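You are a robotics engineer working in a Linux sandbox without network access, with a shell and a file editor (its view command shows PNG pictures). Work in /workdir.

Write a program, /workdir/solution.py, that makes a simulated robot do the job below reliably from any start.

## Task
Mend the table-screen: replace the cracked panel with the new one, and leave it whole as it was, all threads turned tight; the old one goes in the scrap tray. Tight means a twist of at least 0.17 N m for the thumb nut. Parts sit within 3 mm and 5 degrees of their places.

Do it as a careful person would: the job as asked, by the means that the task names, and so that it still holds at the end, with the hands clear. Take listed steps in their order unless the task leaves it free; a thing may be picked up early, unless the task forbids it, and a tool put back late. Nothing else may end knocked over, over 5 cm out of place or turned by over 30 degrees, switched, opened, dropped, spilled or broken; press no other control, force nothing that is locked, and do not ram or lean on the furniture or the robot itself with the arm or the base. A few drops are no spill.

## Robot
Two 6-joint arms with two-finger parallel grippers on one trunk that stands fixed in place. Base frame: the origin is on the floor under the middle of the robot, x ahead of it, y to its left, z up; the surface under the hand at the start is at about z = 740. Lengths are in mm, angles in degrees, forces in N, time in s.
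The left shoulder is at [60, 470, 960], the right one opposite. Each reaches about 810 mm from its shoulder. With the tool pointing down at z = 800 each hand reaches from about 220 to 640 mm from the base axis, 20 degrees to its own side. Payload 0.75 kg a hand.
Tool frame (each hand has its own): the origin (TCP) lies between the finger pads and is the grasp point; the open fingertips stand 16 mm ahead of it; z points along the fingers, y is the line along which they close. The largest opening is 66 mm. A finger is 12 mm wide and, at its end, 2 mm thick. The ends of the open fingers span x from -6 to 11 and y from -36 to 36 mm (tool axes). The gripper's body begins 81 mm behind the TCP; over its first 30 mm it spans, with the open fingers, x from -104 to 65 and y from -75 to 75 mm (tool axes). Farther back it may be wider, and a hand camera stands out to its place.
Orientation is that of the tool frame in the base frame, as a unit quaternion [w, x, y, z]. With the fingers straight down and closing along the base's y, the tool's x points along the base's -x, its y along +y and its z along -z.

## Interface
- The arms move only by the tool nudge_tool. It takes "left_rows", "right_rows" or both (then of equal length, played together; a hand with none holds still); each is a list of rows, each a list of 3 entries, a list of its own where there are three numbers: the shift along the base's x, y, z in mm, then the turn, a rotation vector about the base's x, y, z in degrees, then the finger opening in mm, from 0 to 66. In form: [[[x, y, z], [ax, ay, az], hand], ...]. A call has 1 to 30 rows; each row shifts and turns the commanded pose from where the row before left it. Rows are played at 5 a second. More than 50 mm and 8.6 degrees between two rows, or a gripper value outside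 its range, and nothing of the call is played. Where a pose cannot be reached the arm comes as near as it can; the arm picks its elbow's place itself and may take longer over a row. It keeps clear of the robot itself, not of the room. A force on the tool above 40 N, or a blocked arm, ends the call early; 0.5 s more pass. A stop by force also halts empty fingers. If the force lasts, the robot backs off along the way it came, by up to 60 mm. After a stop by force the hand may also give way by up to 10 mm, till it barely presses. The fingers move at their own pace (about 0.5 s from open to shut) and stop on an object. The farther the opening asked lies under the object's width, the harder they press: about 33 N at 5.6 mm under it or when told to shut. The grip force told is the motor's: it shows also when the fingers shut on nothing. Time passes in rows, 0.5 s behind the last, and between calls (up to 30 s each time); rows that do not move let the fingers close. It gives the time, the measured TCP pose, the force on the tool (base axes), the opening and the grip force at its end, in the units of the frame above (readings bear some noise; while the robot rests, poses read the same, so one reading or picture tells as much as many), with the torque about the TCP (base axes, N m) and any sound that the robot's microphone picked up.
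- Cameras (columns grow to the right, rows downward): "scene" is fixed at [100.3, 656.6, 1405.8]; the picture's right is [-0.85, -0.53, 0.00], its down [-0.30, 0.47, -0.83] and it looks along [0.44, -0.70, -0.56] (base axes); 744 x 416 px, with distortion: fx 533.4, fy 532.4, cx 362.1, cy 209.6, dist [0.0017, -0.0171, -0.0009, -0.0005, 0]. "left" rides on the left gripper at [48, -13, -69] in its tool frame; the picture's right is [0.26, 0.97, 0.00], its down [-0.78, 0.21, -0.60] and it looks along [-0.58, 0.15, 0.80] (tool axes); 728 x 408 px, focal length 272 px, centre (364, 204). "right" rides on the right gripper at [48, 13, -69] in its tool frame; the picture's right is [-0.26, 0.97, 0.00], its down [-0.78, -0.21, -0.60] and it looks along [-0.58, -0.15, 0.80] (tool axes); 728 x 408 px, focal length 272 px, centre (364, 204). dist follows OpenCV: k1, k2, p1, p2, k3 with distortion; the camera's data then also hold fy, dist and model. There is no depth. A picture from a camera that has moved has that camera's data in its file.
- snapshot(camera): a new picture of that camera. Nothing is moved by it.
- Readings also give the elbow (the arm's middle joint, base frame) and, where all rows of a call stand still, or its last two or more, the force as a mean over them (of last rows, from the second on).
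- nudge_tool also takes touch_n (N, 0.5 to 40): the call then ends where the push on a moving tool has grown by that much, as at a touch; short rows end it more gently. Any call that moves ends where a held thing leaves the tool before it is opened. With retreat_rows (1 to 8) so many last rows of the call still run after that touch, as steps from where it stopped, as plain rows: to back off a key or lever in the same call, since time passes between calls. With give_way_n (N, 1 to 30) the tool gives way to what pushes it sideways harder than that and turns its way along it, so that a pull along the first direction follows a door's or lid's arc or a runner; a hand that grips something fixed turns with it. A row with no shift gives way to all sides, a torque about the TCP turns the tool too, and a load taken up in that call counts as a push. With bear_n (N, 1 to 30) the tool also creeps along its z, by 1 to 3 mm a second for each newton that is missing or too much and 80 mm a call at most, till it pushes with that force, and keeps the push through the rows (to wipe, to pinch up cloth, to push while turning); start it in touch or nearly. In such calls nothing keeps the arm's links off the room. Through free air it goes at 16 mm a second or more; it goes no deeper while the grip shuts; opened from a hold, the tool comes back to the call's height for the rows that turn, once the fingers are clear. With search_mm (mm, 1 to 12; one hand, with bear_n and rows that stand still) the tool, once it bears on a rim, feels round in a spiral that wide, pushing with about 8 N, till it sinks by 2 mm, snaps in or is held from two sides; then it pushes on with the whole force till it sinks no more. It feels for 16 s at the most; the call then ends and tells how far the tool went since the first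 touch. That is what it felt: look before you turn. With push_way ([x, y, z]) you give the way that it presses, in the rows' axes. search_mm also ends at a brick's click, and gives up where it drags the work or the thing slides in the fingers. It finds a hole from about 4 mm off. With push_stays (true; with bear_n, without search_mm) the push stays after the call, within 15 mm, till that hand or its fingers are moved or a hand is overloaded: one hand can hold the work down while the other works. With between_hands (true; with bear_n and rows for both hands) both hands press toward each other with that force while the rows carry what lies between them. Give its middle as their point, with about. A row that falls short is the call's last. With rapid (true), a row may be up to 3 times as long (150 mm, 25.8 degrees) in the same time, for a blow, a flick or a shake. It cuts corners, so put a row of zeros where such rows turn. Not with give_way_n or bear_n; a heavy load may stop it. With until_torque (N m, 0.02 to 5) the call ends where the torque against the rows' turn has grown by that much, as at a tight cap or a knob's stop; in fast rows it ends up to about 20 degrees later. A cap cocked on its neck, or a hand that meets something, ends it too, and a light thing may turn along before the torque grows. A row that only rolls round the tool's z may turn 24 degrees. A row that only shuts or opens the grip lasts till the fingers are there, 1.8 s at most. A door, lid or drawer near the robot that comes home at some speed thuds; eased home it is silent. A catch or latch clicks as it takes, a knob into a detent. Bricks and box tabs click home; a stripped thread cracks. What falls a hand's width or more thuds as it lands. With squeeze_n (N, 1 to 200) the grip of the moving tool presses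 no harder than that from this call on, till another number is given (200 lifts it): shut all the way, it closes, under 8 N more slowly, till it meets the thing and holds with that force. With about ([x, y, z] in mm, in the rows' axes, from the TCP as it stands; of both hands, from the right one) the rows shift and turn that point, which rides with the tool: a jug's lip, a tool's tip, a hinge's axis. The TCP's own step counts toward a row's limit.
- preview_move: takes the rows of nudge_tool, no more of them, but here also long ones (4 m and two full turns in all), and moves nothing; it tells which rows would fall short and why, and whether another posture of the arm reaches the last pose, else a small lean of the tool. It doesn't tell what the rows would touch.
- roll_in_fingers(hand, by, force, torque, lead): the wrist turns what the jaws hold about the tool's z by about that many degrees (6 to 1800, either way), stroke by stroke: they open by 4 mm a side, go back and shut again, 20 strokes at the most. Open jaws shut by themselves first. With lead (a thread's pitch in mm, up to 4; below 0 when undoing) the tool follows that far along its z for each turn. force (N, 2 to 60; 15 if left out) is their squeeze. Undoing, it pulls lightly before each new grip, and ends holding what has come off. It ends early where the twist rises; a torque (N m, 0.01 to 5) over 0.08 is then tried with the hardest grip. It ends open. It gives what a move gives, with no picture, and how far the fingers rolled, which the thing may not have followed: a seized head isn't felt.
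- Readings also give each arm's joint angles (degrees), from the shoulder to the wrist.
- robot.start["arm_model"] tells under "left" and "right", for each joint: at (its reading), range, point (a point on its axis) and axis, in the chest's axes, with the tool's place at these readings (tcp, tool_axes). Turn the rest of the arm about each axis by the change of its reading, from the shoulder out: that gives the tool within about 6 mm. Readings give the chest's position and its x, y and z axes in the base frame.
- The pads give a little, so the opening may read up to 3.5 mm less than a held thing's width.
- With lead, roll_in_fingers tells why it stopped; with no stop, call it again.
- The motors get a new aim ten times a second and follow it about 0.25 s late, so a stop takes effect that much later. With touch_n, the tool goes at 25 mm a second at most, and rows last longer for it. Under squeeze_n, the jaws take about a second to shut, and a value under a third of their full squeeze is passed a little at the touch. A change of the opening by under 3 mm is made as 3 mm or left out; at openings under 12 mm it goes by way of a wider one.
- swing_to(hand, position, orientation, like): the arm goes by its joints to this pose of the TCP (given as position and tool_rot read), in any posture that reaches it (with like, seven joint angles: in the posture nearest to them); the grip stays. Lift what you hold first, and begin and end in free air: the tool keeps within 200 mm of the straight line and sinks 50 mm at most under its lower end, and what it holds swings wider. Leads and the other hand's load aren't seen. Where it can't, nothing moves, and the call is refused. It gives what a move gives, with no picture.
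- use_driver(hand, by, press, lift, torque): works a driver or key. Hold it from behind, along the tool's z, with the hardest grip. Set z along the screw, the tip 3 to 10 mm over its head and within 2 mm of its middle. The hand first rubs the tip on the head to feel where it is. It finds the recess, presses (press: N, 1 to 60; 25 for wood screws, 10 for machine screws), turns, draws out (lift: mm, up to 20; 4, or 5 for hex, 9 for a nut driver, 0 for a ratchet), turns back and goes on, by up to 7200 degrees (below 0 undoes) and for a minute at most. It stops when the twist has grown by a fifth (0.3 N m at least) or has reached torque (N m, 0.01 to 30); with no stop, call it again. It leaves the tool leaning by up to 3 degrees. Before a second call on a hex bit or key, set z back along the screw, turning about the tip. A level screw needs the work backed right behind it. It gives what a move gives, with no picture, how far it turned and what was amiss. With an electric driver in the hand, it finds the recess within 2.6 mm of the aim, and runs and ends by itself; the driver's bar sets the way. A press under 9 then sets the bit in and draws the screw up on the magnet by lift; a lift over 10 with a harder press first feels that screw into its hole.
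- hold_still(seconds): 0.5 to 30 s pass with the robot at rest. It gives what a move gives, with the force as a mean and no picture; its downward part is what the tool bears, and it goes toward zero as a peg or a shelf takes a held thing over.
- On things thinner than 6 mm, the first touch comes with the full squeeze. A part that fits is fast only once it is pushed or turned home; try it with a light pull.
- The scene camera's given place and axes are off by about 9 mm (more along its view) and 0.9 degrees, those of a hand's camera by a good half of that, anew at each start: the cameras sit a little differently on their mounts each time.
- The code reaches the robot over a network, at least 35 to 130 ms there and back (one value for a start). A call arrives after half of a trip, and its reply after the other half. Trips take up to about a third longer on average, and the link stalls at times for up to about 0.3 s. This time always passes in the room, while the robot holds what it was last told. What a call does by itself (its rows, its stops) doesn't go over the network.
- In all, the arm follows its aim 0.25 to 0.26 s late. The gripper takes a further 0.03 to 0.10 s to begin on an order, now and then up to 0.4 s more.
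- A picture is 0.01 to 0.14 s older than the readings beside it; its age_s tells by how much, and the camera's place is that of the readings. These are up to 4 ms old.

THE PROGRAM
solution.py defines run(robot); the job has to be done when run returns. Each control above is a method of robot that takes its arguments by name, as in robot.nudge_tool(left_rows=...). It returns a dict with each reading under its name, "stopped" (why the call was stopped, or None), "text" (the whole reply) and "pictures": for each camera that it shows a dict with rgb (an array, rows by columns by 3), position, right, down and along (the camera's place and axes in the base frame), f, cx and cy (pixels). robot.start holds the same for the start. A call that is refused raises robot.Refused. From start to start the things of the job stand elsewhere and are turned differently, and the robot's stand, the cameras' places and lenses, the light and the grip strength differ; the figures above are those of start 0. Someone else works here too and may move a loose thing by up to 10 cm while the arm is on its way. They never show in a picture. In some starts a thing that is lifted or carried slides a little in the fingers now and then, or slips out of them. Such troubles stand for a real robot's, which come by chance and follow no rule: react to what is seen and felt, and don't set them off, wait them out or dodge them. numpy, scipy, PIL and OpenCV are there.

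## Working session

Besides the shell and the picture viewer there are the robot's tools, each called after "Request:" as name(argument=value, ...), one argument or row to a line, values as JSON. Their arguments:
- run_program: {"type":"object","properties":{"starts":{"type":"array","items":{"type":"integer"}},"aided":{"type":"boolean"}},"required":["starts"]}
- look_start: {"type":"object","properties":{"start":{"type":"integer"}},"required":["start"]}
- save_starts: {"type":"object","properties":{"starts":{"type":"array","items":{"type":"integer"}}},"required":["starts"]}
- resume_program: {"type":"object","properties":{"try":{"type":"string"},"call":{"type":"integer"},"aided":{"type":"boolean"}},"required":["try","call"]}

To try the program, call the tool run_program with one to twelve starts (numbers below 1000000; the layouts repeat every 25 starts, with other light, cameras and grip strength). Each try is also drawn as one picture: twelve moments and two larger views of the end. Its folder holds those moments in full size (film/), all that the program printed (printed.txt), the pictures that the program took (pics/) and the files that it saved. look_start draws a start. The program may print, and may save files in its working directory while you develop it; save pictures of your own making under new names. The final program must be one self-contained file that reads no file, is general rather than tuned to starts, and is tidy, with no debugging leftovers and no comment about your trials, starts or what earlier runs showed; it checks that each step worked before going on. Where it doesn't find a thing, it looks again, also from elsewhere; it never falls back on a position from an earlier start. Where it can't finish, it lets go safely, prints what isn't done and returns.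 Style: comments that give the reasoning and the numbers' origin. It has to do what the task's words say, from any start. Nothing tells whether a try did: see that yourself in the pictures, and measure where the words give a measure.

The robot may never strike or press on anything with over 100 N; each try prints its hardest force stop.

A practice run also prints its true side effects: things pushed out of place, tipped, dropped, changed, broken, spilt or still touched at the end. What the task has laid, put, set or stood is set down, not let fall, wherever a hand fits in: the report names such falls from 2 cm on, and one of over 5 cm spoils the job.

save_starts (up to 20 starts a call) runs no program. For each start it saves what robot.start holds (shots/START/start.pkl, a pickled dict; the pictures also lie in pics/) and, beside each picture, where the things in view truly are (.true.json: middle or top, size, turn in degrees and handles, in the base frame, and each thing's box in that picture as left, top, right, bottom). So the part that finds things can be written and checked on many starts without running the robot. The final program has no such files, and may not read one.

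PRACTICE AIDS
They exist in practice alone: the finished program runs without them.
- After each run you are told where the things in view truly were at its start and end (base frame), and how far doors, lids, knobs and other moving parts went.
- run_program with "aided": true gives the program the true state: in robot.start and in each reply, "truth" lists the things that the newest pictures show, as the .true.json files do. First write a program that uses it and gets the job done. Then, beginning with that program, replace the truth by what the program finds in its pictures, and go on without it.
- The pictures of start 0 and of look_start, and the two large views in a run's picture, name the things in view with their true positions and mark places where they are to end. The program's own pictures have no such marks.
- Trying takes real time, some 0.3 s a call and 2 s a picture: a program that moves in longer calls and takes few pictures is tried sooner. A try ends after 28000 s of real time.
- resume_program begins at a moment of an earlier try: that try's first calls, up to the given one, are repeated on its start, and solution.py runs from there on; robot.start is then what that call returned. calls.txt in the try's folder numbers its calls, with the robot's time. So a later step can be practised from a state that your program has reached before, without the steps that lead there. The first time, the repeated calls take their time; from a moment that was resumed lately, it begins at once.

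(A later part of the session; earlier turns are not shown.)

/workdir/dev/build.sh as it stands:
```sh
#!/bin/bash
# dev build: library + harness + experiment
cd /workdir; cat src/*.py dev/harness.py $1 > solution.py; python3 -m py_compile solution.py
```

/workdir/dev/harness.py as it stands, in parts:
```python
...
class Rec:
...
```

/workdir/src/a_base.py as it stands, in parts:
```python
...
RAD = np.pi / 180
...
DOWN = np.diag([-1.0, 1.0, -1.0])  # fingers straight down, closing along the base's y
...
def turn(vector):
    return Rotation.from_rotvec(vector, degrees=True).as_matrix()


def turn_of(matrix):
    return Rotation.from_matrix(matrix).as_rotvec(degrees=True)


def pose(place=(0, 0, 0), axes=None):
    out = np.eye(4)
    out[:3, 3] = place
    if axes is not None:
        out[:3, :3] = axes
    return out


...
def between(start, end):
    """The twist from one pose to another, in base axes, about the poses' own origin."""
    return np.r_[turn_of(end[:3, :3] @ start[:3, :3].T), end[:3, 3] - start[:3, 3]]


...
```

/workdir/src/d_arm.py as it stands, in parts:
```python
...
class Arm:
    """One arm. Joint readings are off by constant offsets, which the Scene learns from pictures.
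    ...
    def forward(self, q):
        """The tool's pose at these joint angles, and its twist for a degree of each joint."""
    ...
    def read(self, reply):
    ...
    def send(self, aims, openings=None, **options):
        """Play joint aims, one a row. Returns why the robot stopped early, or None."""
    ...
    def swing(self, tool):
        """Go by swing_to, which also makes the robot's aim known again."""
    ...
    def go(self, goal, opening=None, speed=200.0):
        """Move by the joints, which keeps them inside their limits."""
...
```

Request:
run_program(
  starts=[3],
  aided=true,
)

```text
start 3: the program ran to its end; ended at 104 s after 85 calls; force stops 0; side effects: none; picture: runs/012_start3/film.png
truly, at the start (base frame, mm): new panel middle [341.0, 151.0, 807.0], turned 12.0 degrees; crest rail middle [440.0, -55.0, 894.0], turned -90.0 degrees; thumb nut middle [440.0, 33.0, 899.0], turned -90.0 degrees; thumb nut middle [440.0, -143.0, 899.0], turned -90.0 degrees; cracked panel middle [440.0, -55.0, 819.0], turned -90.0 degrees; scrap tray top [369.0, -302.0, 744.0], turned -91.0 degrees; slotted holder middle [341.0, 151.0, 755.0], turned 12.0 degrees; table screen stand middle [440.0, -55.0, 822.0], turned -90.0 degrees; scrap tray middle [369.0, -302.0, 755.0], turned -91.0 degrees; table screen leaflet middle [614.0, 15.0, 873.0], turned -90.0 degrees
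truly, at the end (base frame, mm): new panel middle [341.0, 151.0, 807.0], turned 12.0 degrees; crest rail middle [440.0, -55.0, 894.0], turned -90.0 degrees; thumb nut middle [440.0, 33.0, 899.0], turned -90.0 degrees; thumb nut middle [440.0, -143.0, 899.0], turned -90.0 degrees; cracked panel middle [440.0, -55.0, 819.0], turned -90.0 degrees; scrap tray top [369.0, -302.0, 744.0], turned -91.0 degrees; slotted holder middle [341.0, 151.0, 755.0], turned 12.0 degrees; table screen stand middle [440.0, -55.0, 822.0], turned -90.0 degrees; table screen leaflet middle [614.0, 15.0, 873.0], turned -90.0 degrees; scrap tray middle [369.0, -302.0, 755.0], turned -91.0 degrees; red t-shirt middle [383.0, 450.0, 770.0], its own corners (two of the hem, then the upper outer ends) [[306.0, 471.0, 742.0], [372.0, 421.0, 745.0], [371.0, 364.0, 741.0], [328.0, 539.0, 741.0]], the middle of its top edge [482.0, 425.0, 749.0], 18% lying open
```

```bash
cd /workdir; python3 - <<'E'
import pickle,numpy as np
np.set_printoptions(precision=2,suppress=True,linewidth=220)
D=pickle.load(open('runs/012_start3/d.pkl','rb')); last=D[0][2]
for t,a,q,tm,F,T in D:
    print(t,' | '.join('%5.2f %5.2f'%(q[j]-last[j],a[j]-q[j]) for j in range(6))); last=q
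E
```

```text
a  0.00  0.01 |  0.00 -0.40 |  0.00 -0.65 |  0.00  0.09 |  0.00  0.14 |  0.00 -0.14
a  0.00  0.05 |  0.00 -0.33 |  0.00 -0.70 |  0.00  0.13 |  0.00  0.18 |  0.00 -0.10
a  0.00  0.09 |  0.00 -0.26 |  0.00 -0.75 |  0.00  0.17 |  0.00  0.22 |  0.00 -0.06
a  0.01  0.12 |  0.37 -0.56 | -0.30 -0.51 |  0.09  0.13 |  0.31 -0.05 |  0.00 -0.03
a  0.06  0.10 |  0.00 -0.49 | -0.00 -0.55 |  0.01  0.15 | -0.00 -0.01 | -0.01  0.03
a  0.01  0.13 |  0.00 -0.43 | -0.01 -0.60 |  0.00  0.19 | -0.01  0.04 |  0.00  0.07
a  0.09  0.08 | -0.01 -0.34 |  0.01 -0.65 | -0.01  0.23 |  0.01  0.06 | -0.00  0.11
a  0.08  0.05 |  0.01 -0.29 | -0.01 -0.70 | -0.00  0.27 | -0.01  0.12 |  0.12  0.03
a  0.04  0.04 |  0.03 -0.25 |  0.00 -0.75 |  0.02  0.30 | -0.02  0.17 |  0.01  0.06
a  0.03  0.06 |  0.36 -0.53 | -0.33 -0.47 |  0.09  0.24 |  0.30 -0.09 |  0.00  0.10
a  0.05  0.05 |  0.02 -0.49 | -0.06 -0.46 |  0.01  0.27 |  0.02 -0.07 | -0.01  0.15
a  0.01  0.08 |  0.00 -0.42 | -0.01 -0.51 |  0.00  0.31 | -0.01 -0.02 |  0.00  0.19
a  0.07  0.05 | -0.03 -0.32 | -0.01 -0.55 | -0.01  0.36 |  0.01  0.00 |  0.09  0.14
a  0.04  0.05 |  0.01 -0.26 |  0.00 -0.60 |  0.02  0.39 | -0.00  0.05 |  0.01  0.17
a  0.08  0.02 |  0.05 -0.24 |  0.00 -0.65 | -0.01  0.44 | -0.03  0.12 |  0.10  0.11
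a  0.05  0.00 | -0.01 -0.16 |  0.01 -0.71 |  0.50 -0.03 |  0.02  0.14 |  0.00  0.15
a -0.02  0.07 |  0.07 -0.16 | -0.01 -0.75 |  0.09 -0.07 |  0.00  0.17 | -0.01  0.20
a  0.00  0.11 |  0.00 -0.09 |  0.00 -0.80 |  0.00 -0.03 |  0.00  0.21 |  0.00  0.24
a  0.00  0.14 |  0.19 -0.22 | -0.02 -0.83 |  0.00  0.00 | -0.01  0.26 |  0.00  0.28
a -0.00  0.19 |  0.22 -0.37 | -0.16 -0.72 |  0.11 -0.07 |  0.12  0.18 | -0.00  0.32
a  0.07  0.16 |  0.01 -0.30 | -0.01 -0.76 | -0.01 -0.02 | -0.01  0.23 |  0.09  0.26
a  0.06  0.14 | -0.02 -0.21 | -0.01 -0.80 | -0.01  0.03 |  0.01  0.27 |  0.01  0.29
a  0.01  0.17 |  0.01 -0.15 | -0.00 -0.84 |  0.00  0.07 | -0.01  0.32 |  0.00  0.33
a  0.03 -0.06 |  0.02 -0.77 | -0.29 -0.36 | -0.00 -0.08 |  0.39 -0.23 |  0.01  0.17
a  0.01 -0.11 |  0.00 -0.84 | -0.01 -0.30 | -0.08 -0.04 | -0.11 -0.15 |  0.00  0.13
a  0.00 -0.15 |  0.01 -0.92 |  0.00 -0.25 | -0.00 -0.08 | -0.00 -0.19 | -0.00  0.09
a  0.00 -0.19 | -0.02 -0.97 |  0.03 -0.23 | -0.00 -0.12 | -0.06 -0.17 | -0.00  0.05
a -0.01 -0.22 | -0.00 -1.04 |  0.01 -0.19 | -0.00 -0.16 |  0.01 -0.22 | -0.00  0.01
a -0.01 -0.26 |  0.00 -1.11 | -0.01 -0.13 | -0.00 -0.20 | -0.01 -0.25 | -0.00 -0.03
a -0.11 -0.19 | -0.00 -1.18 |  0.06 -0.14 | -0.01 -0.22 | -0.15 -0.15 | -0.02 -0.04
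a -0.01 -0.22 | -0.00 -1.24 |  0.01 -0.10 | -0.00 -0.26 |  0.01 -0.19 | -0.00 -0.08
a -0.09 -0.17 | -0.01 -1.30 | -0.01 -0.04 | -0.08 -0.22 | -0.00 -0.23 | -0.10 -0.03
a -0.07 -0.14 | -0.01 -1.37 | -0.01  0.02 | -0.02 -0.24 |  0.00 -0.28 | -0.09  0.03
a -0.01 -0.17 | -0.00 -1.43 |  0.01  0.06 | -0.00 -0.28 |  0.01 -0.32 | -0.00 -0.01
a -0.09 -0.12 | -0.01 -1.49 |  0.00  0.11 |  0.00 -0.32 |  0.01 -0.37 | -0.10  0.05
a -0.02 -0.14 | -0.01 -1.55 |  0.37 -0.20 | -0.30 -0.07 | -0.51  0.10 | -0.00  0.01
a  0.02 -0.20 | -0.04 -1.58 |  0.07 -0.22 | -0.07 -0.04 | -0.07  0.13 |  0.00 -0.04
a -0.03 -0.22 | -0.00 -1.65 |  0.00 -0.17 | -0.01 -0.06 |  0.00  0.09 | -0.00 -0.07
a -0.02 -0.24 | -0.01 -1.71 |  0.02 -0.14 | -0.01 -0.10 |  0.02  0.03 | -0.00 -0.11
a -0.06 -0.22 | -0.03 -1.75 |  0.06 -0.14 |  0.02 -0.15 | -0.02  0.01 | -0.09 -0.06
a -0.10 -0.17 | -0.01 -1.81 | -0.00 -0.09 | -0.01 -0.18 |  0.10 -0.13 | -0.10  0.00
a -0.01 -0.20 | -0.01 -1.88 | -0.01 -0.03 |  0.01 -0.23 | -0.01 -0.15 | -0.00 -0.04
a -0.11 -0.13 | -0.04 -1.90 | -0.00  0.02 | -0.00 -0.27 | -0.02 -0.17 | -0.10  0.03
a -0.03 -0.14 |  0.01 -1.98 | -0.03  0.10 | -0.01 -0.30 |  0.06 -0.28 | -0.00 -0.01
a -0.02 -0.16 | -0.02 -2.03 |  0.07  0.08 | -0.31 -0.03 | -0.03 -0.28 |  0.00 -0.05
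a -0.13 -0.07 | -0.12 -1.98 |  0.08  0.05 |  0.02 -0.09 | -0.11 -0.21 | -0.11  0.02
b1  0.88  0.04 |  0.57 -0.05 | -0.34 -1.20 |  0.79  0.12 |  0.28  0.50 |  0.60  0.42
b1 -1.00  0.04 | -0.55 -2.00 |  0.35  0.05 | -0.90  0.03 | -0.29 -0.21 | -0.29 -0.29
b1  1.01  0.03 |  0.74 -0.24 | -0.57 -0.98 |  0.80  0.23 |  0.40  0.40 |  0.70  0.00
b1 -0.97  0.00 | -0.75 -1.99 |  0.48  0.14 | -0.54 -0.24 | -0.39 -0.22 | -1.01  0.01
b1  0.84  0.16 |  0.83 -0.33 | -0.45 -1.00 |  0.82 -0.06 |  0.34  0.44 |  0.59  0.42
h  0.00  0.16 |  0.09 -0.41 | -0.17 -0.83 |  0.00 -0.06 |  0.04  0.40 |  0.00  0.42
b1 -0.92  0.08 | -0.98 -1.94 |  0.80 -0.03 | -0.79 -0.28 | -0.52 -0.08 | -0.79  0.21
h -0.01  0.09 | -0.08 -1.86 |  0.10 -0.13 | -0.02 -0.26 | -0.07 -0.01 | -0.00  0.21
b3  0.90  0.19 |  0.95 -0.31 | -0.85 -0.88 |  0.81 -0.06 |  0.63  0.36 |  0.79  0.43
b3 -0.67 -0.13 | -1.07 -1.73 |  1.07 -0.35 | -1.00 -0.06 | -0.75  0.12 | -0.47 -0.10
b3  0.82  0.04 |  1.24 -0.47 | -1.39 -0.57 |  0.71  0.23 |  1.16 -0.04 |  0.59  0.31
b3 -0.81 -0.14 | -1.06 -1.91 |  1.07 -0.04 | -0.78  0.01 | -0.94 -0.10 | -0.69  0.00
b3  0.79  0.06 |  0.89 -0.30 | -0.77 -0.87 |  0.68  0.33 |  0.73  0.17 |  0.79  0.21
h  0.01  0.05 |  0.06 -0.36 | -0.10 -0.77 |  0.00  0.33 |  0.02  0.15 |  0.00  0.21
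b3 -0.89 -0.06 | -0.95 -1.91 |  0.91 -0.07 | -0.60 -0.07 | -0.82 -0.03 | -0.79 -0.00
h -0.01 -0.05 | -0.06 -1.85 |  0.06 -0.13 |  0.01 -0.08 | -0.01 -0.02 | -0.00 -0.00
b10  0.91  0.04 |  0.83 -0.18 | -0.87 -0.86 |  0.60  0.31 |  0.72  0.27 |  0.69  0.31
b10 -0.89 -0.07 | -0.77 -1.90 |  0.77 -0.03 | -0.60 -0.08 | -0.54 -0.19 | -0.71  0.02
b10  0.88  0.05 |  0.87 -0.28 | -0.58 -1.05 |  0.58  0.34 |  0.43  0.38 |  1.12 -0.10
b10 -0.85 -0.10 | -0.76 -2.01 |  0.50  0.05 | -0.39 -0.27 | -0.42 -0.20 | -0.78 -0.32
b10  0.83  0.07 |  0.87 -0.39 | -0.89 -0.66 |  0.40  0.34 |  0.73  0.07 |  0.67  0.01
h  0.01  0.06 |  0.02 -0.41 | -0.08 -0.58 |  0.00  0.33 |  0.01  0.06 |  0.00  0.00
b10 -0.82 -0.12 | -0.84 -2.07 |  1.06 -0.04 | -0.39 -0.28 | -0.83 -0.11 | -0.80 -0.20
h -0.03 -0.09 | -0.07 -2.00 |  0.02 -0.06 |  0.02 -0.30 |  0.01 -0.12 | -0.01 -0.19
c1 -0.01 -0.08 |  0.57 -0.07 |  0.28 -0.34 | -0.22 -0.08 | -0.31  0.18 |  0.00 -0.19
c1 -0.01 -0.07 | -0.48 -2.09 |  0.00 -0.34 | -0.12  0.04 |  0.30 -0.11 | -0.00 -0.19
c1  0.02 -0.08 |  0.52 -0.11 | -0.00 -0.34 |  0.01  0.03 | -0.13  0.02 |  0.00 -0.19
c1  0.01 -0.09 | -0.67 -1.94 |  0.00 -0.34 |  0.11 -0.08 | -0.01  0.03 | -0.00 -0.19
c2 -0.05 -0.04 | -0.21 -1.73 |  1.44 -0.19 | -0.02 -0.06 | -0.14  0.16 | -0.09 -0.10
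c2  0.04 -0.08 | -0.04 -1.69 | -0.98 -0.81 | -0.07  0.01 |  0.14  0.02 |  0.01 -0.11
c2 -0.03 -0.05 | -0.07 -1.62 |  1.24 -0.45 |  0.08 -0.06 | -0.18  0.20 | -0.01 -0.10
c2  0.01 -0.06 | -0.01 -1.61 | -1.31 -0.74 | -0.08  0.02 |  0.30 -0.10 |  0.00 -0.11
c4 -0.01 -0.05 | -0.04 -1.57 | -0.04 -0.69 |  0.00  0.02 |  0.58  0.32 | -0.00 -0.11
c4  0.00 -0.05 | -0.06 -1.51 | -0.04 -0.65 |  0.07 -0.06 | -0.57 -0.11 | -0.00 -0.11
c4  0.01 -0.06 | -0.04 -1.47 | -0.02 -0.63 |  0.03 -0.08 |  0.88  0.00 |  0.00 -0.11
c4 -0.02 -0.04 |  0.02 -1.49 | -0.07 -0.56 | -0.13  0.04 | -0.67 -0.33 | -0.00 -0.11
```

```bash
cd /workdir; cat > dev/lib.py <<'E'
import sys,glob,pickle,types
exec(''.join(open(f).read() for f in sorted(glob.glob('/workdir/src/*.py')))+open('/workdir/dev/harness.py').read(),globals())
class Fake:
    def __init__(s,n): s.start=pickle.load(open(f'/workdir/shots/{n}/start.pkl','rb')); s.Refused=Exception
E
python3 - <<'E'
exec(open('/workdir/dev/lib.py').read())
A=Arm(Fake(3),'left')
D=pickle.load(open('runs/012_start3/d.pkl','rb')); last=D[0][2]
for t,a,q,tm,F,T in D[:70]:
    M,J=A.forward(q); W=M[:3,3]-A.hand_length*M[:3,2]
    Jw=J[3:]/RAD+np.cross(J[:3].T,W-M[:3,3]).T
    tau=np.r_[Jw[:,:3].T@F/1000,J[:3,3:].T@T]
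    print(t,' | '.join('%5.2f %5.2f %5.2f'%(q[j]-last[j],a[j]-q[j],tau[j]) for j in (0,1,2,3,4))); last=q
E
```

```text
a  0.00  0.01 -0.23 |  0.00 -0.40 -0.83 |  0.00 -0.65  0.25 |  0.00  0.09  0.01 |  0.00  0.14 -0.01
a  0.00  0.05  0.00 |  0.00 -0.33 -0.68 |  0.00 -0.70  0.31 |  0.00  0.13 -0.01 |  0.00  0.18 -0.01
a  0.00  0.09  0.11 |  0.00 -0.26 -0.95 |  0.00 -0.75  0.20 |  0.00  0.17  0.03 |  0.00  0.22  0.13
a  0.01  0.12  0.09 |  0.37 -0.56 -0.65 | -0.30 -0.51  0.97 |  0.09  0.13 -0.09 |  0.31 -0.05 -0.17
a  0.06  0.10 -0.16 |  0.00 -0.49 -0.88 | -0.00 -0.55  0.19 |  0.01  0.15 -0.06 | -0.00 -0.01 -0.01
a  0.01  0.13 -0.19 |  0.00 -0.43 -0.74 | -0.01 -0.60  0.32 |  0.00  0.19 -0.04 | -0.01  0.04 -0.01
a  0.09  0.08 -0.34 | -0.01 -0.34 -1.36 |  0.01 -0.65 -0.38 | -0.01  0.23 -0.09 |  0.01  0.06  0.12
a  0.08  0.05 -0.37 |  0.01 -0.29 -0.95 | -0.01 -0.70 -0.11 | -0.00  0.27 -0.04 | -0.01  0.12  0.22
a  0.04  0.04  0.31 |  0.03 -0.25 -1.00 |  0.00 -0.75 -0.18 |  0.02  0.30 -0.03 | -0.02  0.17  0.15
a  0.03  0.06 -0.35 |  0.36 -0.53 -0.49 | -0.33 -0.47  1.17 |  0.09  0.24 -0.04 |  0.30 -0.09 -0.17
a  0.05  0.05  0.42 |  0.02 -0.49 -0.64 | -0.06 -0.46  0.34 |  0.01  0.27 -0.03 |  0.02 -0.07 -0.03
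a  0.01  0.08  0.05 |  0.00 -0.42 -0.32 | -0.01 -0.51  0.56 |  0.00  0.31 -0.07 | -0.01 -0.02 -0.01
a  0.07  0.05  0.12 | -0.03 -0.32 -0.78 | -0.01 -0.55 -0.16 | -0.01  0.36 -0.03 |  0.01  0.00  0.09
a  0.04  0.05  0.05 |  0.01 -0.26 -1.10 |  0.00 -0.60 -0.17 |  0.02  0.39 -0.09 | -0.00  0.05  0.13
a  0.08  0.02 -0.16 |  0.05 -0.24 -0.65 |  0.00 -0.65  0.07 | -0.01  0.44 -0.06 | -0.03  0.12  0.11
a  0.05  0.00 -0.29 | -0.01 -0.16 -0.89 |  0.01 -0.71  0.34 |  0.50 -0.03 -0.08 |  0.02  0.14 -0.04
a -0.02  0.07  0.05 |  0.07 -0.16 -0.77 | -0.01 -0.75  0.19 |  0.09 -0.07 -0.07 |  0.00  0.17  0.08
a  0.00  0.11  0.18 |  0.00 -0.09 -1.18 |  0.00 -0.80  0.12 |  0.00 -0.03 -0.04 |  0.00  0.21  0.10
a  0.00  0.14 -0.10 |  0.19 -0.22 -0.73 | -0.02 -0.83  0.92 |  0.00  0.00 -0.06 | -0.01  0.26  0.02
a -0.00  0.19 -0.08 |  0.22 -0.37 -0.78 | -0.16 -0.72  1.00 |  0.11 -0.07 -0.06 |  0.12  0.18 -0.16
a  0.07  0.16  0.01 |  0.01 -0.30 -0.77 | -0.01 -0.76  0.37 | -0.01 -0.02 -0.08 | -0.01  0.23 -0.03
a  0.06  0.14 -0.47 | -0.02 -0.21 -0.43 | -0.01 -0.80  0.33 | -0.01  0.03 -0.05 |  0.01  0.27  0.10
a  0.01  0.17 -0.01 |  0.01 -0.15 -0.77 | -0.00 -0.84  0.01 |  0.00  0.07 -0.10 | -0.01  0.32  0.11
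a  0.03 -0.06  0.59 |  0.02 -0.77 -0.59 | -0.29 -0.36 -0.15 | -0.00 -0.08  0.06 |  0.39 -0.23  0.17
a  0.01 -0.11 -0.01 |  0.00 -0.84 -0.11 | -0.01 -0.30 -0.48 | -0.08 -0.04  0.07 | -0.11 -0.15  0.14
a  0.00 -0.15  0.00 |  0.01 -0.92  0.11 |  0.00 -0.25 -0.47 | -0.00 -0.08  0.06 | -0.00 -0.19  0.22
a  0.00 -0.19  0.03 | -0.02 -0.97  0.23 |  0.03 -0.23 -0.23 | -0.00 -0.12  0.08 | -0.06 -0.17  0.20
a -0.01 -0.22 -0.19 | -0.00 -1.04  0.52 |  0.01 -0.19  0.05 | -0.00 -0.16  0.06 |  0.01 -0.22  0.04
a -0.01 -0.26  0.31 |  0.00 -1.11  0.16 | -0.01 -0.13 -0.09 | -0.00 -0.20  0.06 | -0.01 -0.25  0.02
a -0.11 -0.19  0.11 | -0.00 -1.18  0.42 |  0.06 -0.14 -0.29 | -0.01 -0.22  0.06 | -0.15 -0.15  0.02
a -0.01 -0.22  0.14 | -0.00 -1.24  0.87 |  0.01 -0.10 -0.02 | -0.00 -0.26  0.07 |  0.01 -0.19 -0.02
a -0.09 -0.17  0.03 | -0.01 -1.30  0.86 | -0.01 -0.04  0.33 | -0.08 -0.22  0.09 | -0.00 -0.23 -0.20
a -0.07 -0.14  0.21 | -0.01 -1.37  0.54 | -0.01  0.02 -0.44 | -0.02 -0.24  0.06 |  0.00 -0.28  0.04
a -0.01 -0.17  0.11 | -0.00 -1.43  1.02 |  0.01  0.06 -0.11 | -0.00 -0.28  0.10 |  0.01 -0.32  0.04
a -0.09 -0.12  0.08 | -0.01 -1.49  0.75 |  0.00  0.11 -0.29 |  0.00 -0.32  0.06 |  0.01 -0.37  0.05
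a -0.02 -0.14 -0.12 | -0.01 -1.55  1.62 |  0.37 -0.20 -0.57 | -0.30 -0.07  0.09 | -0.51  0.10  0.13
a  0.02 -0.20 -0.52 | -0.04 -1.58  1.87 |  0.07 -0.22 -0.39 | -0.07 -0.04  0.07 | -0.07  0.13  0.14
a -0.03 -0.22  0.48 | -0.00 -1.65  1.68 |  0.00 -0.17 -0.62 | -0.01 -0.06  0.07 |  0.00  0.09  0.05
a -0.02 -0.24  0.36 | -0.01 -1.71  2.09 |  0.02 -0.14 -0.49 | -0.01 -0.10  0.06 |  0.02  0.03  0.03
a -0.06 -0.22  0.31 | -0.03 -1.75  1.85 |  0.06 -0.14 -0.11 |  0.02 -0.15  0.06 | -0.02  0.01 -0.14
a -0.10 -0.17 -0.05 | -0.01 -1.81  1.97 | -0.00 -0.09  0.66 | -0.01 -0.18  0.06 |  0.10 -0.13 -0.18
a -0.01 -0.20  0.21 | -0.01 -1.88  1.63 | -0.01 -0.03  0.59 |  0.01 -0.23  0.06 | -0.01 -0.15 -0.17
a -0.11 -0.13  0.17 | -0.04 -1.90  1.31 | -0.00  0.02  0.10 | -0.00 -0.27  0.03 | -0.02 -0.17 -0.21
a -0.03 -0.14 -0.11 |  0.01 -1.98  1.90 | -0.03  0.10 -0.32 | -0.01 -0.30  0.05 |  0.06 -0.28 -0.06
a -0.02 -0.16  0.04 | -0.02 -2.03  1.67 |  0.07  0.08 -0.79 | -0.31 -0.03  0.01 | -0.03 -0.28  0.17
a -0.13 -0.07  0.29 | -0.12 -1.98  1.92 |  0.08  0.05 -0.67 |  0.02 -0.09 -0.05 | -0.11 -0.21  0.12
b1  0.88  0.04  0.32 |  0.57 -0.05 -0.91 | -0.34 -1.20  0.82 |  0.79  0.12 -0.06 |  0.28  0.50 -0.11
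b1 -1.00  0.04 -0.03 | -0.55 -2.00  1.80 |  0.35  0.05 -0.70 | -0.90  0.03  0.09 | -0.29 -0.21  0.17
b1  1.01  0.03  0.23 |  0.74 -0.24 -1.09 | -0.57 -0.98  0.91 |  0.80  0.23 -0.08 |  0.40  0.40 -0.19
b1 -0.97  0.00  0.21 | -0.75 -1.99  1.72 |  0.48  0.14 -0.93 | -0.54 -0.24  0.03 | -0.39 -0.22  0.13
b1  0.84  0.16  0.01 |  0.83 -0.33 -1.02 | -0.45 -1.00  0.98 |  0.82 -0.06 -0.06 |  0.34  0.44 -0.17
h  0.00  0.16  0.02 |  0.09 -0.41 -1.02 | -0.17 -0.83  0.98 |  0.00 -0.06 -0.06 |  0.04  0.40 -0.17
b1 -0.92  0.08 -0.10 | -0.98 -1.94  1.71 |  0.80 -0.03 -1.04 | -0.79 -0.28  0.07 | -0.52 -0.08  0.20
h -0.01  0.09 -0.10 | -0.08 -1.86  1.71 |  0.10 -0.13 -1.04 | -0.02 -0.26  0.07 | -0.07 -0.01  0.20
b3  0.90  0.19 -0.12 |  0.95 -0.31 -0.69 | -0.85 -0.88  1.04 |  0.81 -0.06 -0.01 |  0.63  0.36 -0.18
b3 -0.67 -0.13  0.54 | -1.07 -1.73  1.65 |  1.07 -0.35 -0.44 | -1.00 -0.06 -0.05 | -0.75  0.12  0.02
b3  0.82  0.04 -0.18 |  1.24 -0.47 -0.94 | -1.39 -0.57  1.03 |  0.71  0.23 -0.06 |  1.16 -0.04 -0.17
b3 -0.81 -0.14  0.28 | -1.06 -1.91  1.95 |  1.07 -0.04 -0.68 | -0.78  0.01 -0.05 | -0.94 -0.10  0.09
b3  0.79  0.06 -0.01 |  0.89 -0.30 -1.28 | -0.77 -0.87  0.61 |  0.68  0.33 -0.05 |  0.73  0.17 -0.12
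h  0.01  0.05 -0.01 |  0.06 -0.36 -1.28 | -0.10 -0.77  0.61 |  0.00  0.33 -0.05 |  0.02  0.15 -0.12
b3 -0.89 -0.06  0.05 | -0.95 -1.91  1.99 |  0.91 -0.07 -0.69 | -0.60 -0.07 -0.02 | -0.82 -0.03  0.14
h -0.01 -0.05  0.05 | -0.06 -1.85  1.99 |  0.06 -0.13 -0.69 |  0.01 -0.08 -0.02 | -0.01 -0.02  0.14
b10  0.91  0.04 -0.16 |  0.83 -0.18 -0.93 | -0.87 -0.86  0.60 |  0.60  0.31 -0.06 |  0.72  0.27  0.04
b10 -0.89 -0.07 -0.19 | -0.77 -1.90  2.07 |  0.77 -0.03 -0.62 | -0.60 -0.08  0.01 | -0.54 -0.19  0.16
b10  0.88  0.05 -0.06 |  0.87 -0.28 -0.97 | -0.58 -1.05  0.90 |  0.58  0.34 -0.04 |  0.43  0.38 -0.18
b10 -0.85 -0.10  0.07 | -0.76 -2.01  1.94 |  0.50  0.05 -0.29 | -0.39 -0.27  0.10 | -0.42 -0.20 -0.02
b10  0.83  0.07 -0.04 |  0.87 -0.39 -0.80 | -0.89 -0.66  0.94 |  0.40  0.34 -0.05 |  0.73  0.07 -0.20
h  0.01  0.06 -0.04 |  0.02 -0.41 -0.80 | -0.08 -0.58  0.94 |  0.00  0.33 -0.05 |  0.01  0.06 -0.20
b10 -0.82 -0.12 -0.03 | -0.84 -2.07  2.52 |  1.06 -0.04  0.34 | -0.39 -0.28  0.06 | -0.83 -0.11 -0.12
h -0.03 -0.09 -0.03 | -0.07 -2.00  2.52 |  0.02 -0.06  0.35 |  0.02 -0.30  0.06 |  0.01 -0.12 -0.12
```

```bash
cd /workdir; cat > dev/e4.py <<'E'
def exp(robot):
    robot=DEV['rec']=Rec(robot)
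    L,R=Arm(robot,'left'),Arm(robot,'right'); D=[]
    R.swing(pose((250,-330,1060),DOWN)); L.swing(pose((300,300,1020),DOWN)); L.go(pose((380,120,990),DOWN))
    cmd=L.forward(L.aim)[0]
    def step(tag,t,dw=0):
        nonlocal cmd
        t=np.array(t,float); r=robot.nudge_tool(left_rows=[[t[3:].tolist(),t[:3].tolist(),66]]+[[[0,0,0],[0,0,0],66]]*dw); L.read(r)
        cmd=pose(cmd[:3,3]+t[3:],turn(t[:3])@cmd[:3,:3]); D.append((tag,cmd,L.q.copy(),r['left_wrist_force'],r['left_torque']))
    for tag,ax,big,small,n in(('rx',0,1.5,.06,28),('ry',1,1.5,.06,28),('rz',2,1.5,.1,16),('z',5,15,.25,20),('y',4,12,.25,16)):
        step(tag,np.eye(6)[ax]*big,2)
        for k in range(n): step(tag,np.eye(6)[ax]*small)
    pickle.dump(D,open('d.pkl','wb'))
E
dev/build.sh dev/e4.py
```

```text
(no output)
```

Request:
run_program(
  starts=[3],
  aided=true,
)

```text
start 3: the program ran to its end; ended at 93 s after 116 calls; force stops 0; side effects: none; picture: runs/013_start3/film.png
truly, at the start (base frame, mm): new panel middle [341.0, 151.0, 807.0], turned 12.0 degrees; crest rail middle [440.0, -55.0, 894.0], turned -90.0 degrees; thumb nut middle [440.0, 33.0, 899.0], turned -90.0 degrees; thumb nut middle [440.0, -143.0, 899.0], turned -90.0 degrees; cracked panel middle [440.0, -55.0, 819.0], turned -90.0 degrees; scrap tray top [369.0, -302.0, 744.0], turned -91.0 degrees; slotted holder middle [341.0, 151.0, 755.0], turned 12.0 degrees; table screen stand middle [440.0, -55.0, 822.0], turned -90.0 degrees; scrap tray middle [369.0, -302.0, 755.0], turned -91.0 degrees; table screen leaflet middle [614.0, 15.0, 873.0], turned -90.0 degrees
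truly, at the end (base frame, mm): new panel middle [341.0, 151.0, 807.0], turned 12.0 degrees; crest rail middle [440.0, -55.0, 894.0], turned -90.0 degrees; thumb nut middle [440.0, 33.0, 899.0], turned -90.0 degrees; thumb nut middle [440.0, -143.0, 899.0], turned -90.0 degrees; cracked panel middle [440.0, -55.0, 819.0], turned -90.0 degrees; scrap tray top [369.0, -302.0, 744.0], turned -91.0 degrees; slotted holder middle [341.0, 151.0, 755.0], turned 12.0 degrees; table screen stand middle [440.0, -55.0, 822.0], turned -90.0 degrees; table screen leaflet middle [614.0, 15.0, 873.0], turned -90.0 degrees; scrap tray middle [369.0, -302.0, 755.0], turned -91.0 degrees; red t-shirt middle [383.0, 450.0, 770.0], its own corners (two of the hem, then the upper outer ends) [[306.0, 471.0, 742.0], [372.0, 421.0, 745.0], [371.0, 364.0, 741.0], [328.0, 539.0, 741.0]], the middle of its top edge [482.0, 425.0, 749.0], 18% lying open
```

```bash
cd /workdir; python3 - <<'E'
exec(open('/workdir/dev/lib.py').read())
A=Arm(Fake(3),'left')
D=pickle.load(open('runs/013_start3/d.pkl','rb')); last=D[0][2]
for t,c,q,F,T in D:
    M,J=A.forward(q)
    print(t,turn_of(c[:3,:3]@DOWN.T)['xyz'.index(t[1])].round(2) if t[0]=='r' else '',' '.join('%5.2f'%v for v in between(M,c)),'|',' '.join('%.2f'%v if abs(v)>.035 else '.' for v in q-last)); last=q
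E
```

```text
rx 0.66 -0.60 -1.06  0.13  1.27 -2.05  9.47 | . . . . . .
rx 0.72 -0.52 -1.04  0.13  1.20 -1.98  9.38 | . . . . . .
rx 0.78 -0.46 -1.04  0.13  1.16 -1.94  9.37 | . . . . . .
rx 0.84 -0.76 -0.97  0.20  1.12 -2.77  7.94 | 0.05 . -0.29 -0.29 0.49 .
rx 0.9 -0.68 -0.96  0.20  1.05 -2.70  7.85 | . . . . . .
rx 0.96 -0.61 -0.95  0.20  1.06 -2.63  7.85 | . . . . . .
rx 1.02 -0.54 -0.94  0.20  0.92 -2.57  7.73 | . . -0.06 . . .
rx 1.08 -0.52 -0.96  0.24  1.30 -2.39  7.52 | 0.05 . . . 0.07 .
rx 1.14 -0.44 -0.95  0.24  1.31 -2.31  7.44 | . . . . . .
rx 1.2 -0.36 -0.93  0.25  1.28 -2.02  7.31 | . . -0.07 . . .
rx 1.26 -0.57 -0.77  0.28  1.22 -2.49  7.30 | 0.08 . . -0.30 0.10 0.08
rx 1.32 -0.54 -0.82  0.30  1.44 -2.19  7.44 | 0.04 0.06 -0.07 . 0.06 .
rx 1.38 -0.48 -0.82  0.30  1.38 -2.12  7.41 | . . -0.05 . . .
rx 1.44 -0.40 -0.80  0.30  1.31 -2.06  7.32 | . . . . . .
rx 1.5 -0.34 -0.80  0.31  1.32 -1.98  7.32 | . . . . . .
rx 1.56 -0.54 -0.60 -0.13  1.05 -2.56  7.21 | 0.06 . . -0.31 0.08 0.51
rx 1.62 -0.49 -0.61 -0.11  1.10 -2.36  7.27 | . 0.04 -0.05 . . .
rx 1.68 -0.44 -0.61 -0.11  1.06 -2.32  7.27 | . . . . . .
rx 1.74 -0.37 -0.60 -0.11  1.00 -2.25  7.27 | . . . . . .
rx 1.8 -0.28 -0.60 -0.11  0.93 -2.08  7.12 | . . -0.06 . . .
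rx 1.86 -0.73 -0.90 -0.04  1.23 -2.03  7.32 | 0.08 0.42 -0.62 -0.12 0.78 .
rx 1.92 -0.69 -0.92 -0.04  1.15 -1.96  7.17 | . 0.04 -0.09 . 0.08 .
rx 1.98 -0.62 -0.91 -0.04  1.15 -1.96  7.08 | . . . . . .
rx 2.04 -0.57 -0.92 -0.04  1.13 -1.84  7.16 | . . . . . .
rx 2.1 -0.49 -0.90 -0.04  1.00 -1.71  7.04 | . . -0.06 . . .
rx 2.16 -0.71 -0.76 -0.01  0.78 -2.56  6.93 | . . . -0.29 0.11 .
rx 2.22 -0.64 -0.75 -0.00  0.79 -2.48  6.84 | . . . . . .
rx 2.28 -0.58 -0.75 -0.00  0.79 -2.48  6.84 | . . . . . .
rx 2.34 -0.51 -0.75  0.00  0.80 -2.41  6.84 | . . . . . .
ry 0.73 -0.62 -0.71 -0.05  2.35 -1.26  7.05 | -0.19 0.80 -1.23 1.00 1.48 -0.21
ry 0.79 -0.56 -0.68 -0.08  2.30 -1.25  6.97 | . . . 0.07 . .
ry 0.85 -0.56 -0.62 -0.07  2.25 -1.10  6.93 | . . -0.06 . . .
ry 0.91 -0.55 -0.55 -0.08  2.17 -1.11  6.84 | . . . . . .
ry 0.97 -0.53 -0.48 -0.08  2.10 -1.05  6.84 | . . . . . .
ry 1.03 -0.53 -0.43 -0.00  2.09 -1.06  6.84 | . . . . . -0.08
ry 1.09 -0.75 -0.72 -0.02  2.93 -1.58  7.06 | . 0.10 -0.11 0.11 0.41 .
ry 1.15 -0.74 -0.65 -0.02  2.81 -1.45  7.03 | . . -0.06 . . .
ry 1.21 -0.76 -0.59  0.01  2.84 -1.46  6.87 | . . . . 0.04 .
ry 1.27 -0.76 -0.53  0.01  2.74 -1.35  6.95 | . . -0.04 . . .
ry 1.33 -0.75 -0.46  0.00  2.66 -1.36  6.86 | . . . . . .
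ry 1.39 -0.77 -0.43 -0.02  2.53 -1.17  7.21 | . 0.09 -0.08 . 0.04 .
ry 1.45 -0.77 -0.37 -0.02  2.40 -1.04  7.17 | . . -0.06 . . .
ry 1.51 -0.96 -0.61  0.01  2.41 -0.34  7.24 | . 0.40 -0.62 0.10 0.57 .
ry 1.57 -0.89 -0.59 -0.01  2.37 -0.25  7.15 | . . . 0.07 . .
ry 1.63 -0.88 -0.51 -0.01  2.24 -0.12  7.03 | . . -0.07 . . .
ry 1.69 -0.88 -0.45 -0.01  2.24 -0.12  7.03 | . . . . . .
ry 1.75 -0.88 -0.39 -0.01  2.24 -0.12  7.03 | . . . . . .
ry 1.81 -0.87 -0.32 -0.02  2.17 -0.13  7.03 | . . . . . .
ry 1.87 -0.88 -0.27 -0.02  2.17 -0.13  7.11 | . . . . . .
ry 1.93 -0.49 -0.62 -0.01  1.92 -0.35  7.02 | -0.27 . . 0.54 . -0.29
ry 1.99 -0.49 -0.56 -0.00  1.87 -0.21  6.98 | . . -0.06 . . .
ry 2.05 -0.49 -0.48 -0.02  1.69 -0.38  6.89 | . . . . . .
ry 2.11 -0.50 -0.43 -0.02  1.66 -0.34  6.97 | . . . . . .
ry 2.17 -0.50 -0.37 -0.03  1.58 -0.35  6.97 | . . . . . .
ry 2.23 -0.68 -0.58 -0.04  2.16 -0.80  6.90 | . 0.09 -0.14 0.08 0.37 .
ry 2.29 -0.66 -0.49 -0.04  2.08 -0.62  6.73 | . . -0.06 . . .
ry 2.35 -0.65 -0.43 -0.04  2.00 -0.63  6.73 | . . . . . .
ry 2.41 -0.63 -0.35 -0.04  1.93 -0.57  6.65 | . . . . . .
rz 1.41 -0.82 -0.71  0.33  2.46 -1.17  6.72 | -0.09 0.12 -0.17 0.20 0.42 1.04
rz 1.51 -0.80 -0.70  0.43  2.38 -1.18  6.63 | . . . . . .
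rz 1.61 -0.81 -0.69  0.38  2.35 -1.01  6.60 | . . -0.06 . . 0.16
rz 1.71 -0.81 -0.68  0.48  2.28 -1.02  6.60 | . . . . . .
rz 1.81 -0.73 -0.62  0.44  1.99 -0.75  6.69 | . . . . -0.11 0.12
rz 1.91 -0.73 -0.63  0.54  1.99 -0.75  6.78 | . . . . . .
rz 2.01 -0.68 -0.58  0.65  1.81 -0.41  6.78 | . . -0.05 . -0.05 .
rz 2.11 -0.69 -0.56  0.55  1.78 -0.40  6.76 | . . . . . 0.21
rz 2.21 -0.70 -0.57  0.46  1.81 -0.40  6.86 | . . . . . 0.18
rz 2.31 -0.71 -0.58  0.56  1.78 -0.36  6.94 | . . . . . .
rz 2.41 -0.71 -0.58  0.53  1.69 -0.39  7.03 | . . . . . 0.12
rz 2.51 -0.71 -0.58  0.63  1.69 -0.39  7.03 | . . . . . .
rz 2.61 -0.68 -0.54  0.55  1.65 -0.24  7.06 | . . . . -0.06 0.18
rz 2.71 -0.67 -0.56  0.63  1.51 -0.31  7.15 | . . . . . .
rz 2.81 -0.68 -0.55  0.42  1.50 -0.31  7.15 | . . . . . 0.31
rz 2.91 -0.69 -0.52  0.34  1.49 -0.29  7.13 | . . . . . 0.19
rz 3.01 -0.68 -0.51  0.45  1.50 -0.21  7.13 | . . . . . .
z  -0.80 -0.59  0.16  1.87 -0.54  7.34 | . . -2.77 . 2.94 0.31
z  -0.79 -0.58  0.16  1.88 -0.47  7.50 | . . . . . .
z  -0.78 -0.57  0.16  1.82 -0.40  7.75 | . . . . . .
z  -0.77 -0.56  0.16  1.76 -0.34  7.87 | . . -0.05 . . .
z  -0.75 -0.55  0.14  1.59 -0.40  8.02 | . . . . . .
z  -0.77 -0.57  0.15  1.66 -0.39  8.24 | . . -0.04 . 0.05 .
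z  -0.77 -0.57  0.14  1.59 -0.40  8.50 | . . . . . .
z  -0.76 -0.56  0.14  1.59 -0.40  8.66 | . . . . . .
z  -0.77 -0.59  0.14  1.54 -0.42  8.88 | . . -0.04 . 0.04 .
z  -0.76 -0.58  0.14  1.54 -0.42  9.05 | . . . . . .
z  -0.75 -0.57  0.14  1.55 -0.35  9.30 | . . . . . .
z  -0.73 -0.55  0.13  1.40 -0.29  9.46 | . . . . . .
z  -0.72 -0.54  0.13  1.33 -0.30  9.71 | . . . . . .
z  -0.72 -0.54  0.13  1.33 -0.30  9.96 | . . . . . .
z  -0.76 -0.58  0.13  1.35 -0.33 10.18 | . . -0.06 . 0.08 .
z  -0.76 -0.58  0.13  1.35 -0.33 10.43 | . . . . . .
z  -0.90 -0.70  0.13  1.70 -0.77 10.54 | . . -0.06 . 0.22 .
z  -0.89 -0.70  0.13  1.70 -0.77 10.70 | . . . . . .
z  -0.88 -0.68  0.13  1.71 -0.69 10.86 | . . . . . .
z  -0.92 -0.72  0.11  1.67 -0.99 10.78 | . . -0.07 . 0.12 .
z  -0.91 -0.70  0.11  1.67 -1.00 10.86 | . . . . . .
y  -1.50 -1.32 -0.13  0.29  1.46 16.82 | -0.91 -0.75 2.41 . -0.81 -0.67
y  -1.51 -1.32 -0.10  0.43  1.59 16.86 | . . 0.06 . . .
y  -1.52 -1.33 -0.10  0.42  1.76 16.86 | . . . . . .
y  -1.50 -1.31 -0.10  0.46  1.98 16.69 | . . . . . .
y  -1.51 -1.32 -0.10  0.53  2.16 16.60 | . . . . . .
y  -1.51 -1.35 -0.01  0.37  1.60 16.89 | -0.09 -0.10 0.21 . -0.10 -0.18
y  -1.51 -1.35 -0.02  0.36  1.78 16.80 | . . . . . .
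y  -1.50 -1.34 -0.02  0.41  1.88 16.75 | . -0.04 0.05 . . .
y  -1.50 -1.33 -0.02  0.42  2.13 16.66 | . . . . . .
y  -1.50 -1.33 -0.02  0.52  2.28 16.58 | . . 0.04 . . .
y  -1.51 -1.33 -0.05  0.70  1.91 17.61 | . -0.13 0.41 . -0.28 .
y  -1.51 -1.33 -0.05  0.69  2.09 17.53 | . . . . . .
y  -1.51 -1.32 -0.06  0.68  2.26 17.44 | . . . . . .
y  -1.51 -1.32 -0.06  0.68  2.51 17.44 | . . . . . .
y  -1.51 -1.33 -0.06  0.81  2.63 17.39 | . -0.04 0.06 . . .
y  -1.48 -1.31 -0.07  0.82  2.79 17.20 | . -0.04 . . . .
y  -1.48 -1.31 -0.07  0.82  3.04 17.12 | . . . . . .
```

```bash
cd /workdir; cat > dev/e4.py <<'E'
def exp(robot):
    robot=DEV['rec']=Rec(robot)
    L,R=Arm(robot,'left'),Arm(robot,'right'); D=[]
    R.swing(pose((250,-330,1060),DOWN)); L.swing(pose((300,300,1020),DOWN)); L.go(pose((380,120,990),DOWN))
    def rec(tag): D.append((tag,L.aim.copy(),L.q.copy(),L.reply['left_wrist_force'],L.reply['left_torque']))
    E=np.eye(6)
    for j,big,small in((3,1,.06),(4,1,.06),(2,-1,-.08),(1,2,.08),(0,1,.04)):
        for w in(0,3):
            L.send([L.aim+E[j]*big]*3); rec('-')
            for k in range(13):
                a=L.aim+E[j]*small; L.send([a+E[5]*w,a] if w else [a,a]); rec('j%d w%d'%(j,w))
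    pickle.dump(D,open('d.pkl','wb'))
E
dev/build.sh dev/e4.py
```

```text
(no output)
```

Request:
run_program(
  starts=[3],
  aided=true,
)

```text
start 3: the program ran to its end; ended at 142 s after 143 calls; force stops 0; side effects: none; picture: runs/014_start3/film.png
truly, at the start (base frame, mm): new panel middle [341.0, 151.0, 807.0], turned 12.0 degrees; crest rail middle [440.0, -55.0, 894.0], turned -90.0 degrees; thumb nut middle [440.0, 33.0, 899.0], turned -90.0 degrees; thumb nut middle [440.0, -143.0, 899.0], turned -90.0 degrees; cracked panel middle [440.0, -55.0, 819.0], turned -90.0 degrees; scrap tray top [369.0, -302.0, 744.0], turned -91.0 degrees; slotted holder middle [341.0, 151.0, 755.0], turned 12.0 degrees; table screen stand middle [440.0, -55.0, 822.0], turned -90.0 degrees; scrap tray middle [369.0, -302.0, 755.0], turned -91.0 degrees; table screen leaflet middle [614.0, 15.0, 873.0], turned -90.0 degrees
truly, at the end (base frame, mm): new panel middle [341.0, 151.0, 807.0], turned 12.0 degrees; crest rail middle [440.0, -55.0, 894.0], turned -90.0 degrees; thumb nut middle [440.0, 33.0, 899.0], turned -90.0 degrees; thumb nut middle [440.0, -143.0, 899.0], turned -90.0 degrees; cracked panel middle [440.0, -55.0, 819.0], turned -90.0 degrees; scrap tray top [369.0, -302.0, 744.0], turned -91.0 degrees; slotted holder middle [341.0, 151.0, 755.0], turned 12.0 degrees; table screen stand middle [440.0, -55.0, 822.0], turned -90.0 degrees; table screen leaflet middle [614.0, 15.0, 873.0], turned -90.0 degrees; scrap tray middle [369.0, -302.0, 755.0], turned -91.0 degrees; red t-shirt middle [383.0, 450.0, 770.0], its own corners (two of the hem, then the upper outer ends) [[306.0, 471.0, 742.0], [372.0, 421.0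, 745.0], [371.0, 364.0, 741.0], [328.0, 539.0, 741.0]], the middle of its top edge [482.0, 425.0, 749.0], 18% lying open
```

```bash
cd /workdir; python3 - <<'E'
exec(open('/workdir/dev/lib.py').read())
A=Arm(Fake(3),'left')
D=pickle.load(open('runs/014_start3/d.pkl','rb'))
for b in range(10):
    B=D[14*b:14*b+14]; j=int(B[1][0][1]); print(B[1][0])
    print('  e  ',' '.join('%5.2f'%(a[j]-q[j]) for t,a,q,F,T in B))
    print('  tau',' '.join('%5.2f'%((A.forward(q)[1][3:,j]/RAD/1000)@F+A.forward(q)[1][:3,j]@T) for t,a,q,F,T in B))
    if j>2: print('  T  ',' '.join('%5.2f'%(A.forward(q)[1][:3,j]@T) for t,a,q,F,T in B))
    print('  oth',' '.join('%5.2f'%np.abs(np.delete((B[i][2]-B[i-1][2])[:5],j)).max() if i else '     ' for i in range(14)))
E
```

```text
j3 w0
  e    0.35  0.07  0.13  0.21  0.27  0.33  0.39  0.44  0.12  0.18  0.24  0.30  0.36  0.31
  tau -0.18 -0.12 -0.08 -0.07 -0.11 -0.08 -0.20 -0.12 -0.07 -0.01  0.23 -0.19 -0.07  0.07
  T   -0.09 -0.08 -0.06 -0.05 -0.08 -0.06 -0.10 -0.07 -0.06 -0.05 -0.03 -0.07 -0.10 -0.08
  oth        0.10  0.02  0.01  0.00  0.00  0.00  0.02  0.03  0.00  0.01  0.01  0.00  0.43
j3 w3
  e    0.23  0.08  0.02  0.01  0.13  0.00 -0.04  0.13  0.07  0.03  0.01  0.06  0.05  0.11
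  tau -0.04 -0.01  0.08  0.14  0.24 -0.07  0.13  0.18  0.12  0.05 -0.00 -0.11  0.10  0.00
  T   -0.02  0.08 -0.06 -0.04  0.07 -0.04 -0.05  0.08  0.11 -0.07 -0.08 -0.09 -0.06 -0.07
  oth        0.11  0.12  0.12  0.14  0.01  0.02  0.15  0.01  0.14  0.04  0.01  0.06  0.01
j4 w0
  e    0.56  0.61  0.60  0.66  0.41  0.48  0.54  0.60  0.65  0.71  0.41  0.47  0.52  0.58
  tau -1.03 -1.18 -1.05 -1.13 -0.29 -0.27 -0.35 -1.44 -1.50 -1.40 -0.28 -0.58 -0.49 -0.35
  T   -0.19 -0.22 -0.15 -0.19 -0.12 -0.11 -0.13  0.11  0.15  0.13 -0.15 -0.17 -0.13 -0.19
  oth        0.01  0.02  0.00  0.03  0.03  0.01  0.06  0.02  0.00  0.05  0.01  0.01  0.01
j4 w3
  e    0.97  0.61  0.60  0.75  0.42  0.56  0.41  0.70  0.53  0.61  0.67  0.63  0.59  0.64
  tau -1.67 -0.68 -1.38 -1.42 -0.47 -0.61  0.09 -1.37  0.08 -0.98 -1.08 -1.32 -1.25 -1.50
  T   -0.18 -0.20  0.17  0.18  0.14  0.04  0.09  0.18 -0.06  0.17  0.14  0.15  0.17  0.15
  oth        0.03  0.08  0.08  0.04  0.14  0.01  0.09  0.10  0.12  0.01  0.02  0.07  0.01
j2 w0
  e   -1.69 -1.75 -1.52 -1.58 -1.64 -1.42 -1.50 -1.51 -1.59 -1.67 -1.74 -1.81 -1.57 -1.58
  tau  1.24  0.79  1.87  1.96  1.88  0.81  0.64  1.53 -1.05 -0.37 -0.10  0.97  2.12  1.41
  oth        0.01  0.18  0.01  0.01  0.20  0.03  0.02  0.47  0.01  0.01  0.01  0.18  0.02
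j2 w3
  e   -1.57 -1.61 -1.67 -1.55 -1.61 -1.68 -1.59 -1.69 -1.62 -1.64 -1.74 -1.78 -1.64 -1.69
  tau  2.49  0.67  1.18  0.51  0.05  1.61  1.02  1.97  0.64 -0.33  0.36  1.11  0.76  1.10
  oth        0.06  0.10  0.09  0.01  0.02  0.02  0.06  0.05  0.03  0.07  0.04  0.02  0.03
j1 w0
  e    0.48  0.05  0.09  0.16  0.25  0.33  0.40  0.46  0.53  0.53  0.59  0.05  0.15  0.24
  tau -1.12  0.20 -0.26  0.21 -0.61 -1.19 -0.93 -0.45 -1.04 -0.85 -0.50 -0.16 -0.69 -0.85
  oth        0.68  0.06  0.00  0.27  0.21  0.02  0.15  0.02  0.05  0.01  0.30  0.13  0.17
j1 w3
  e    0.54  0.44  0.18  0.19  0.26  0.15  0.22  0.30  0.31  0.32  0.34  0.32  0.23  0.26
  tau -0.57 -0.40  0.97  0.27  0.26 -0.60  0.18 -0.20  0.02  0.88 -0.41  0.09 -0.84 -0.15
  oth        0.02  0.03  0.18  0.10  0.11  0.11  0.40  0.13  0.16  0.02  0.08  0.20  0.09
j0 w0
  e    0.16  0.20  0.24  0.29  0.33  0.36  0.40  0.43  0.35  0.39  0.42  0.40  0.43  0.39
  tau -0.29 -0.20 -0.20  0.11  0.05  0.10 -0.07  0.17  0.43  0.50 -0.33  0.20 -0.35  0.15
  oth        0.12  0.02  0.17  0.07  0.01  0.00  0.01  0.02  0.04  0.01  0.07  0.01  0.02
j0 w3
  e    0.17  0.22  0.18  0.20  0.12  0.15  0.19  0.14  0.16  0.21  0.18  0.21  0.27  0.18
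  tau  0.21  0.04 -0.06 -0.15 -0.20 -0.29 -0.38 -0.06  0.38  0.19  0.33  0.66 -0.21 -0.22
  oth        0.11  0.01  0.08  0.20  0.09  0.10  0.11  0.08  0.07  0.08  0.13  0.30  0.08
```

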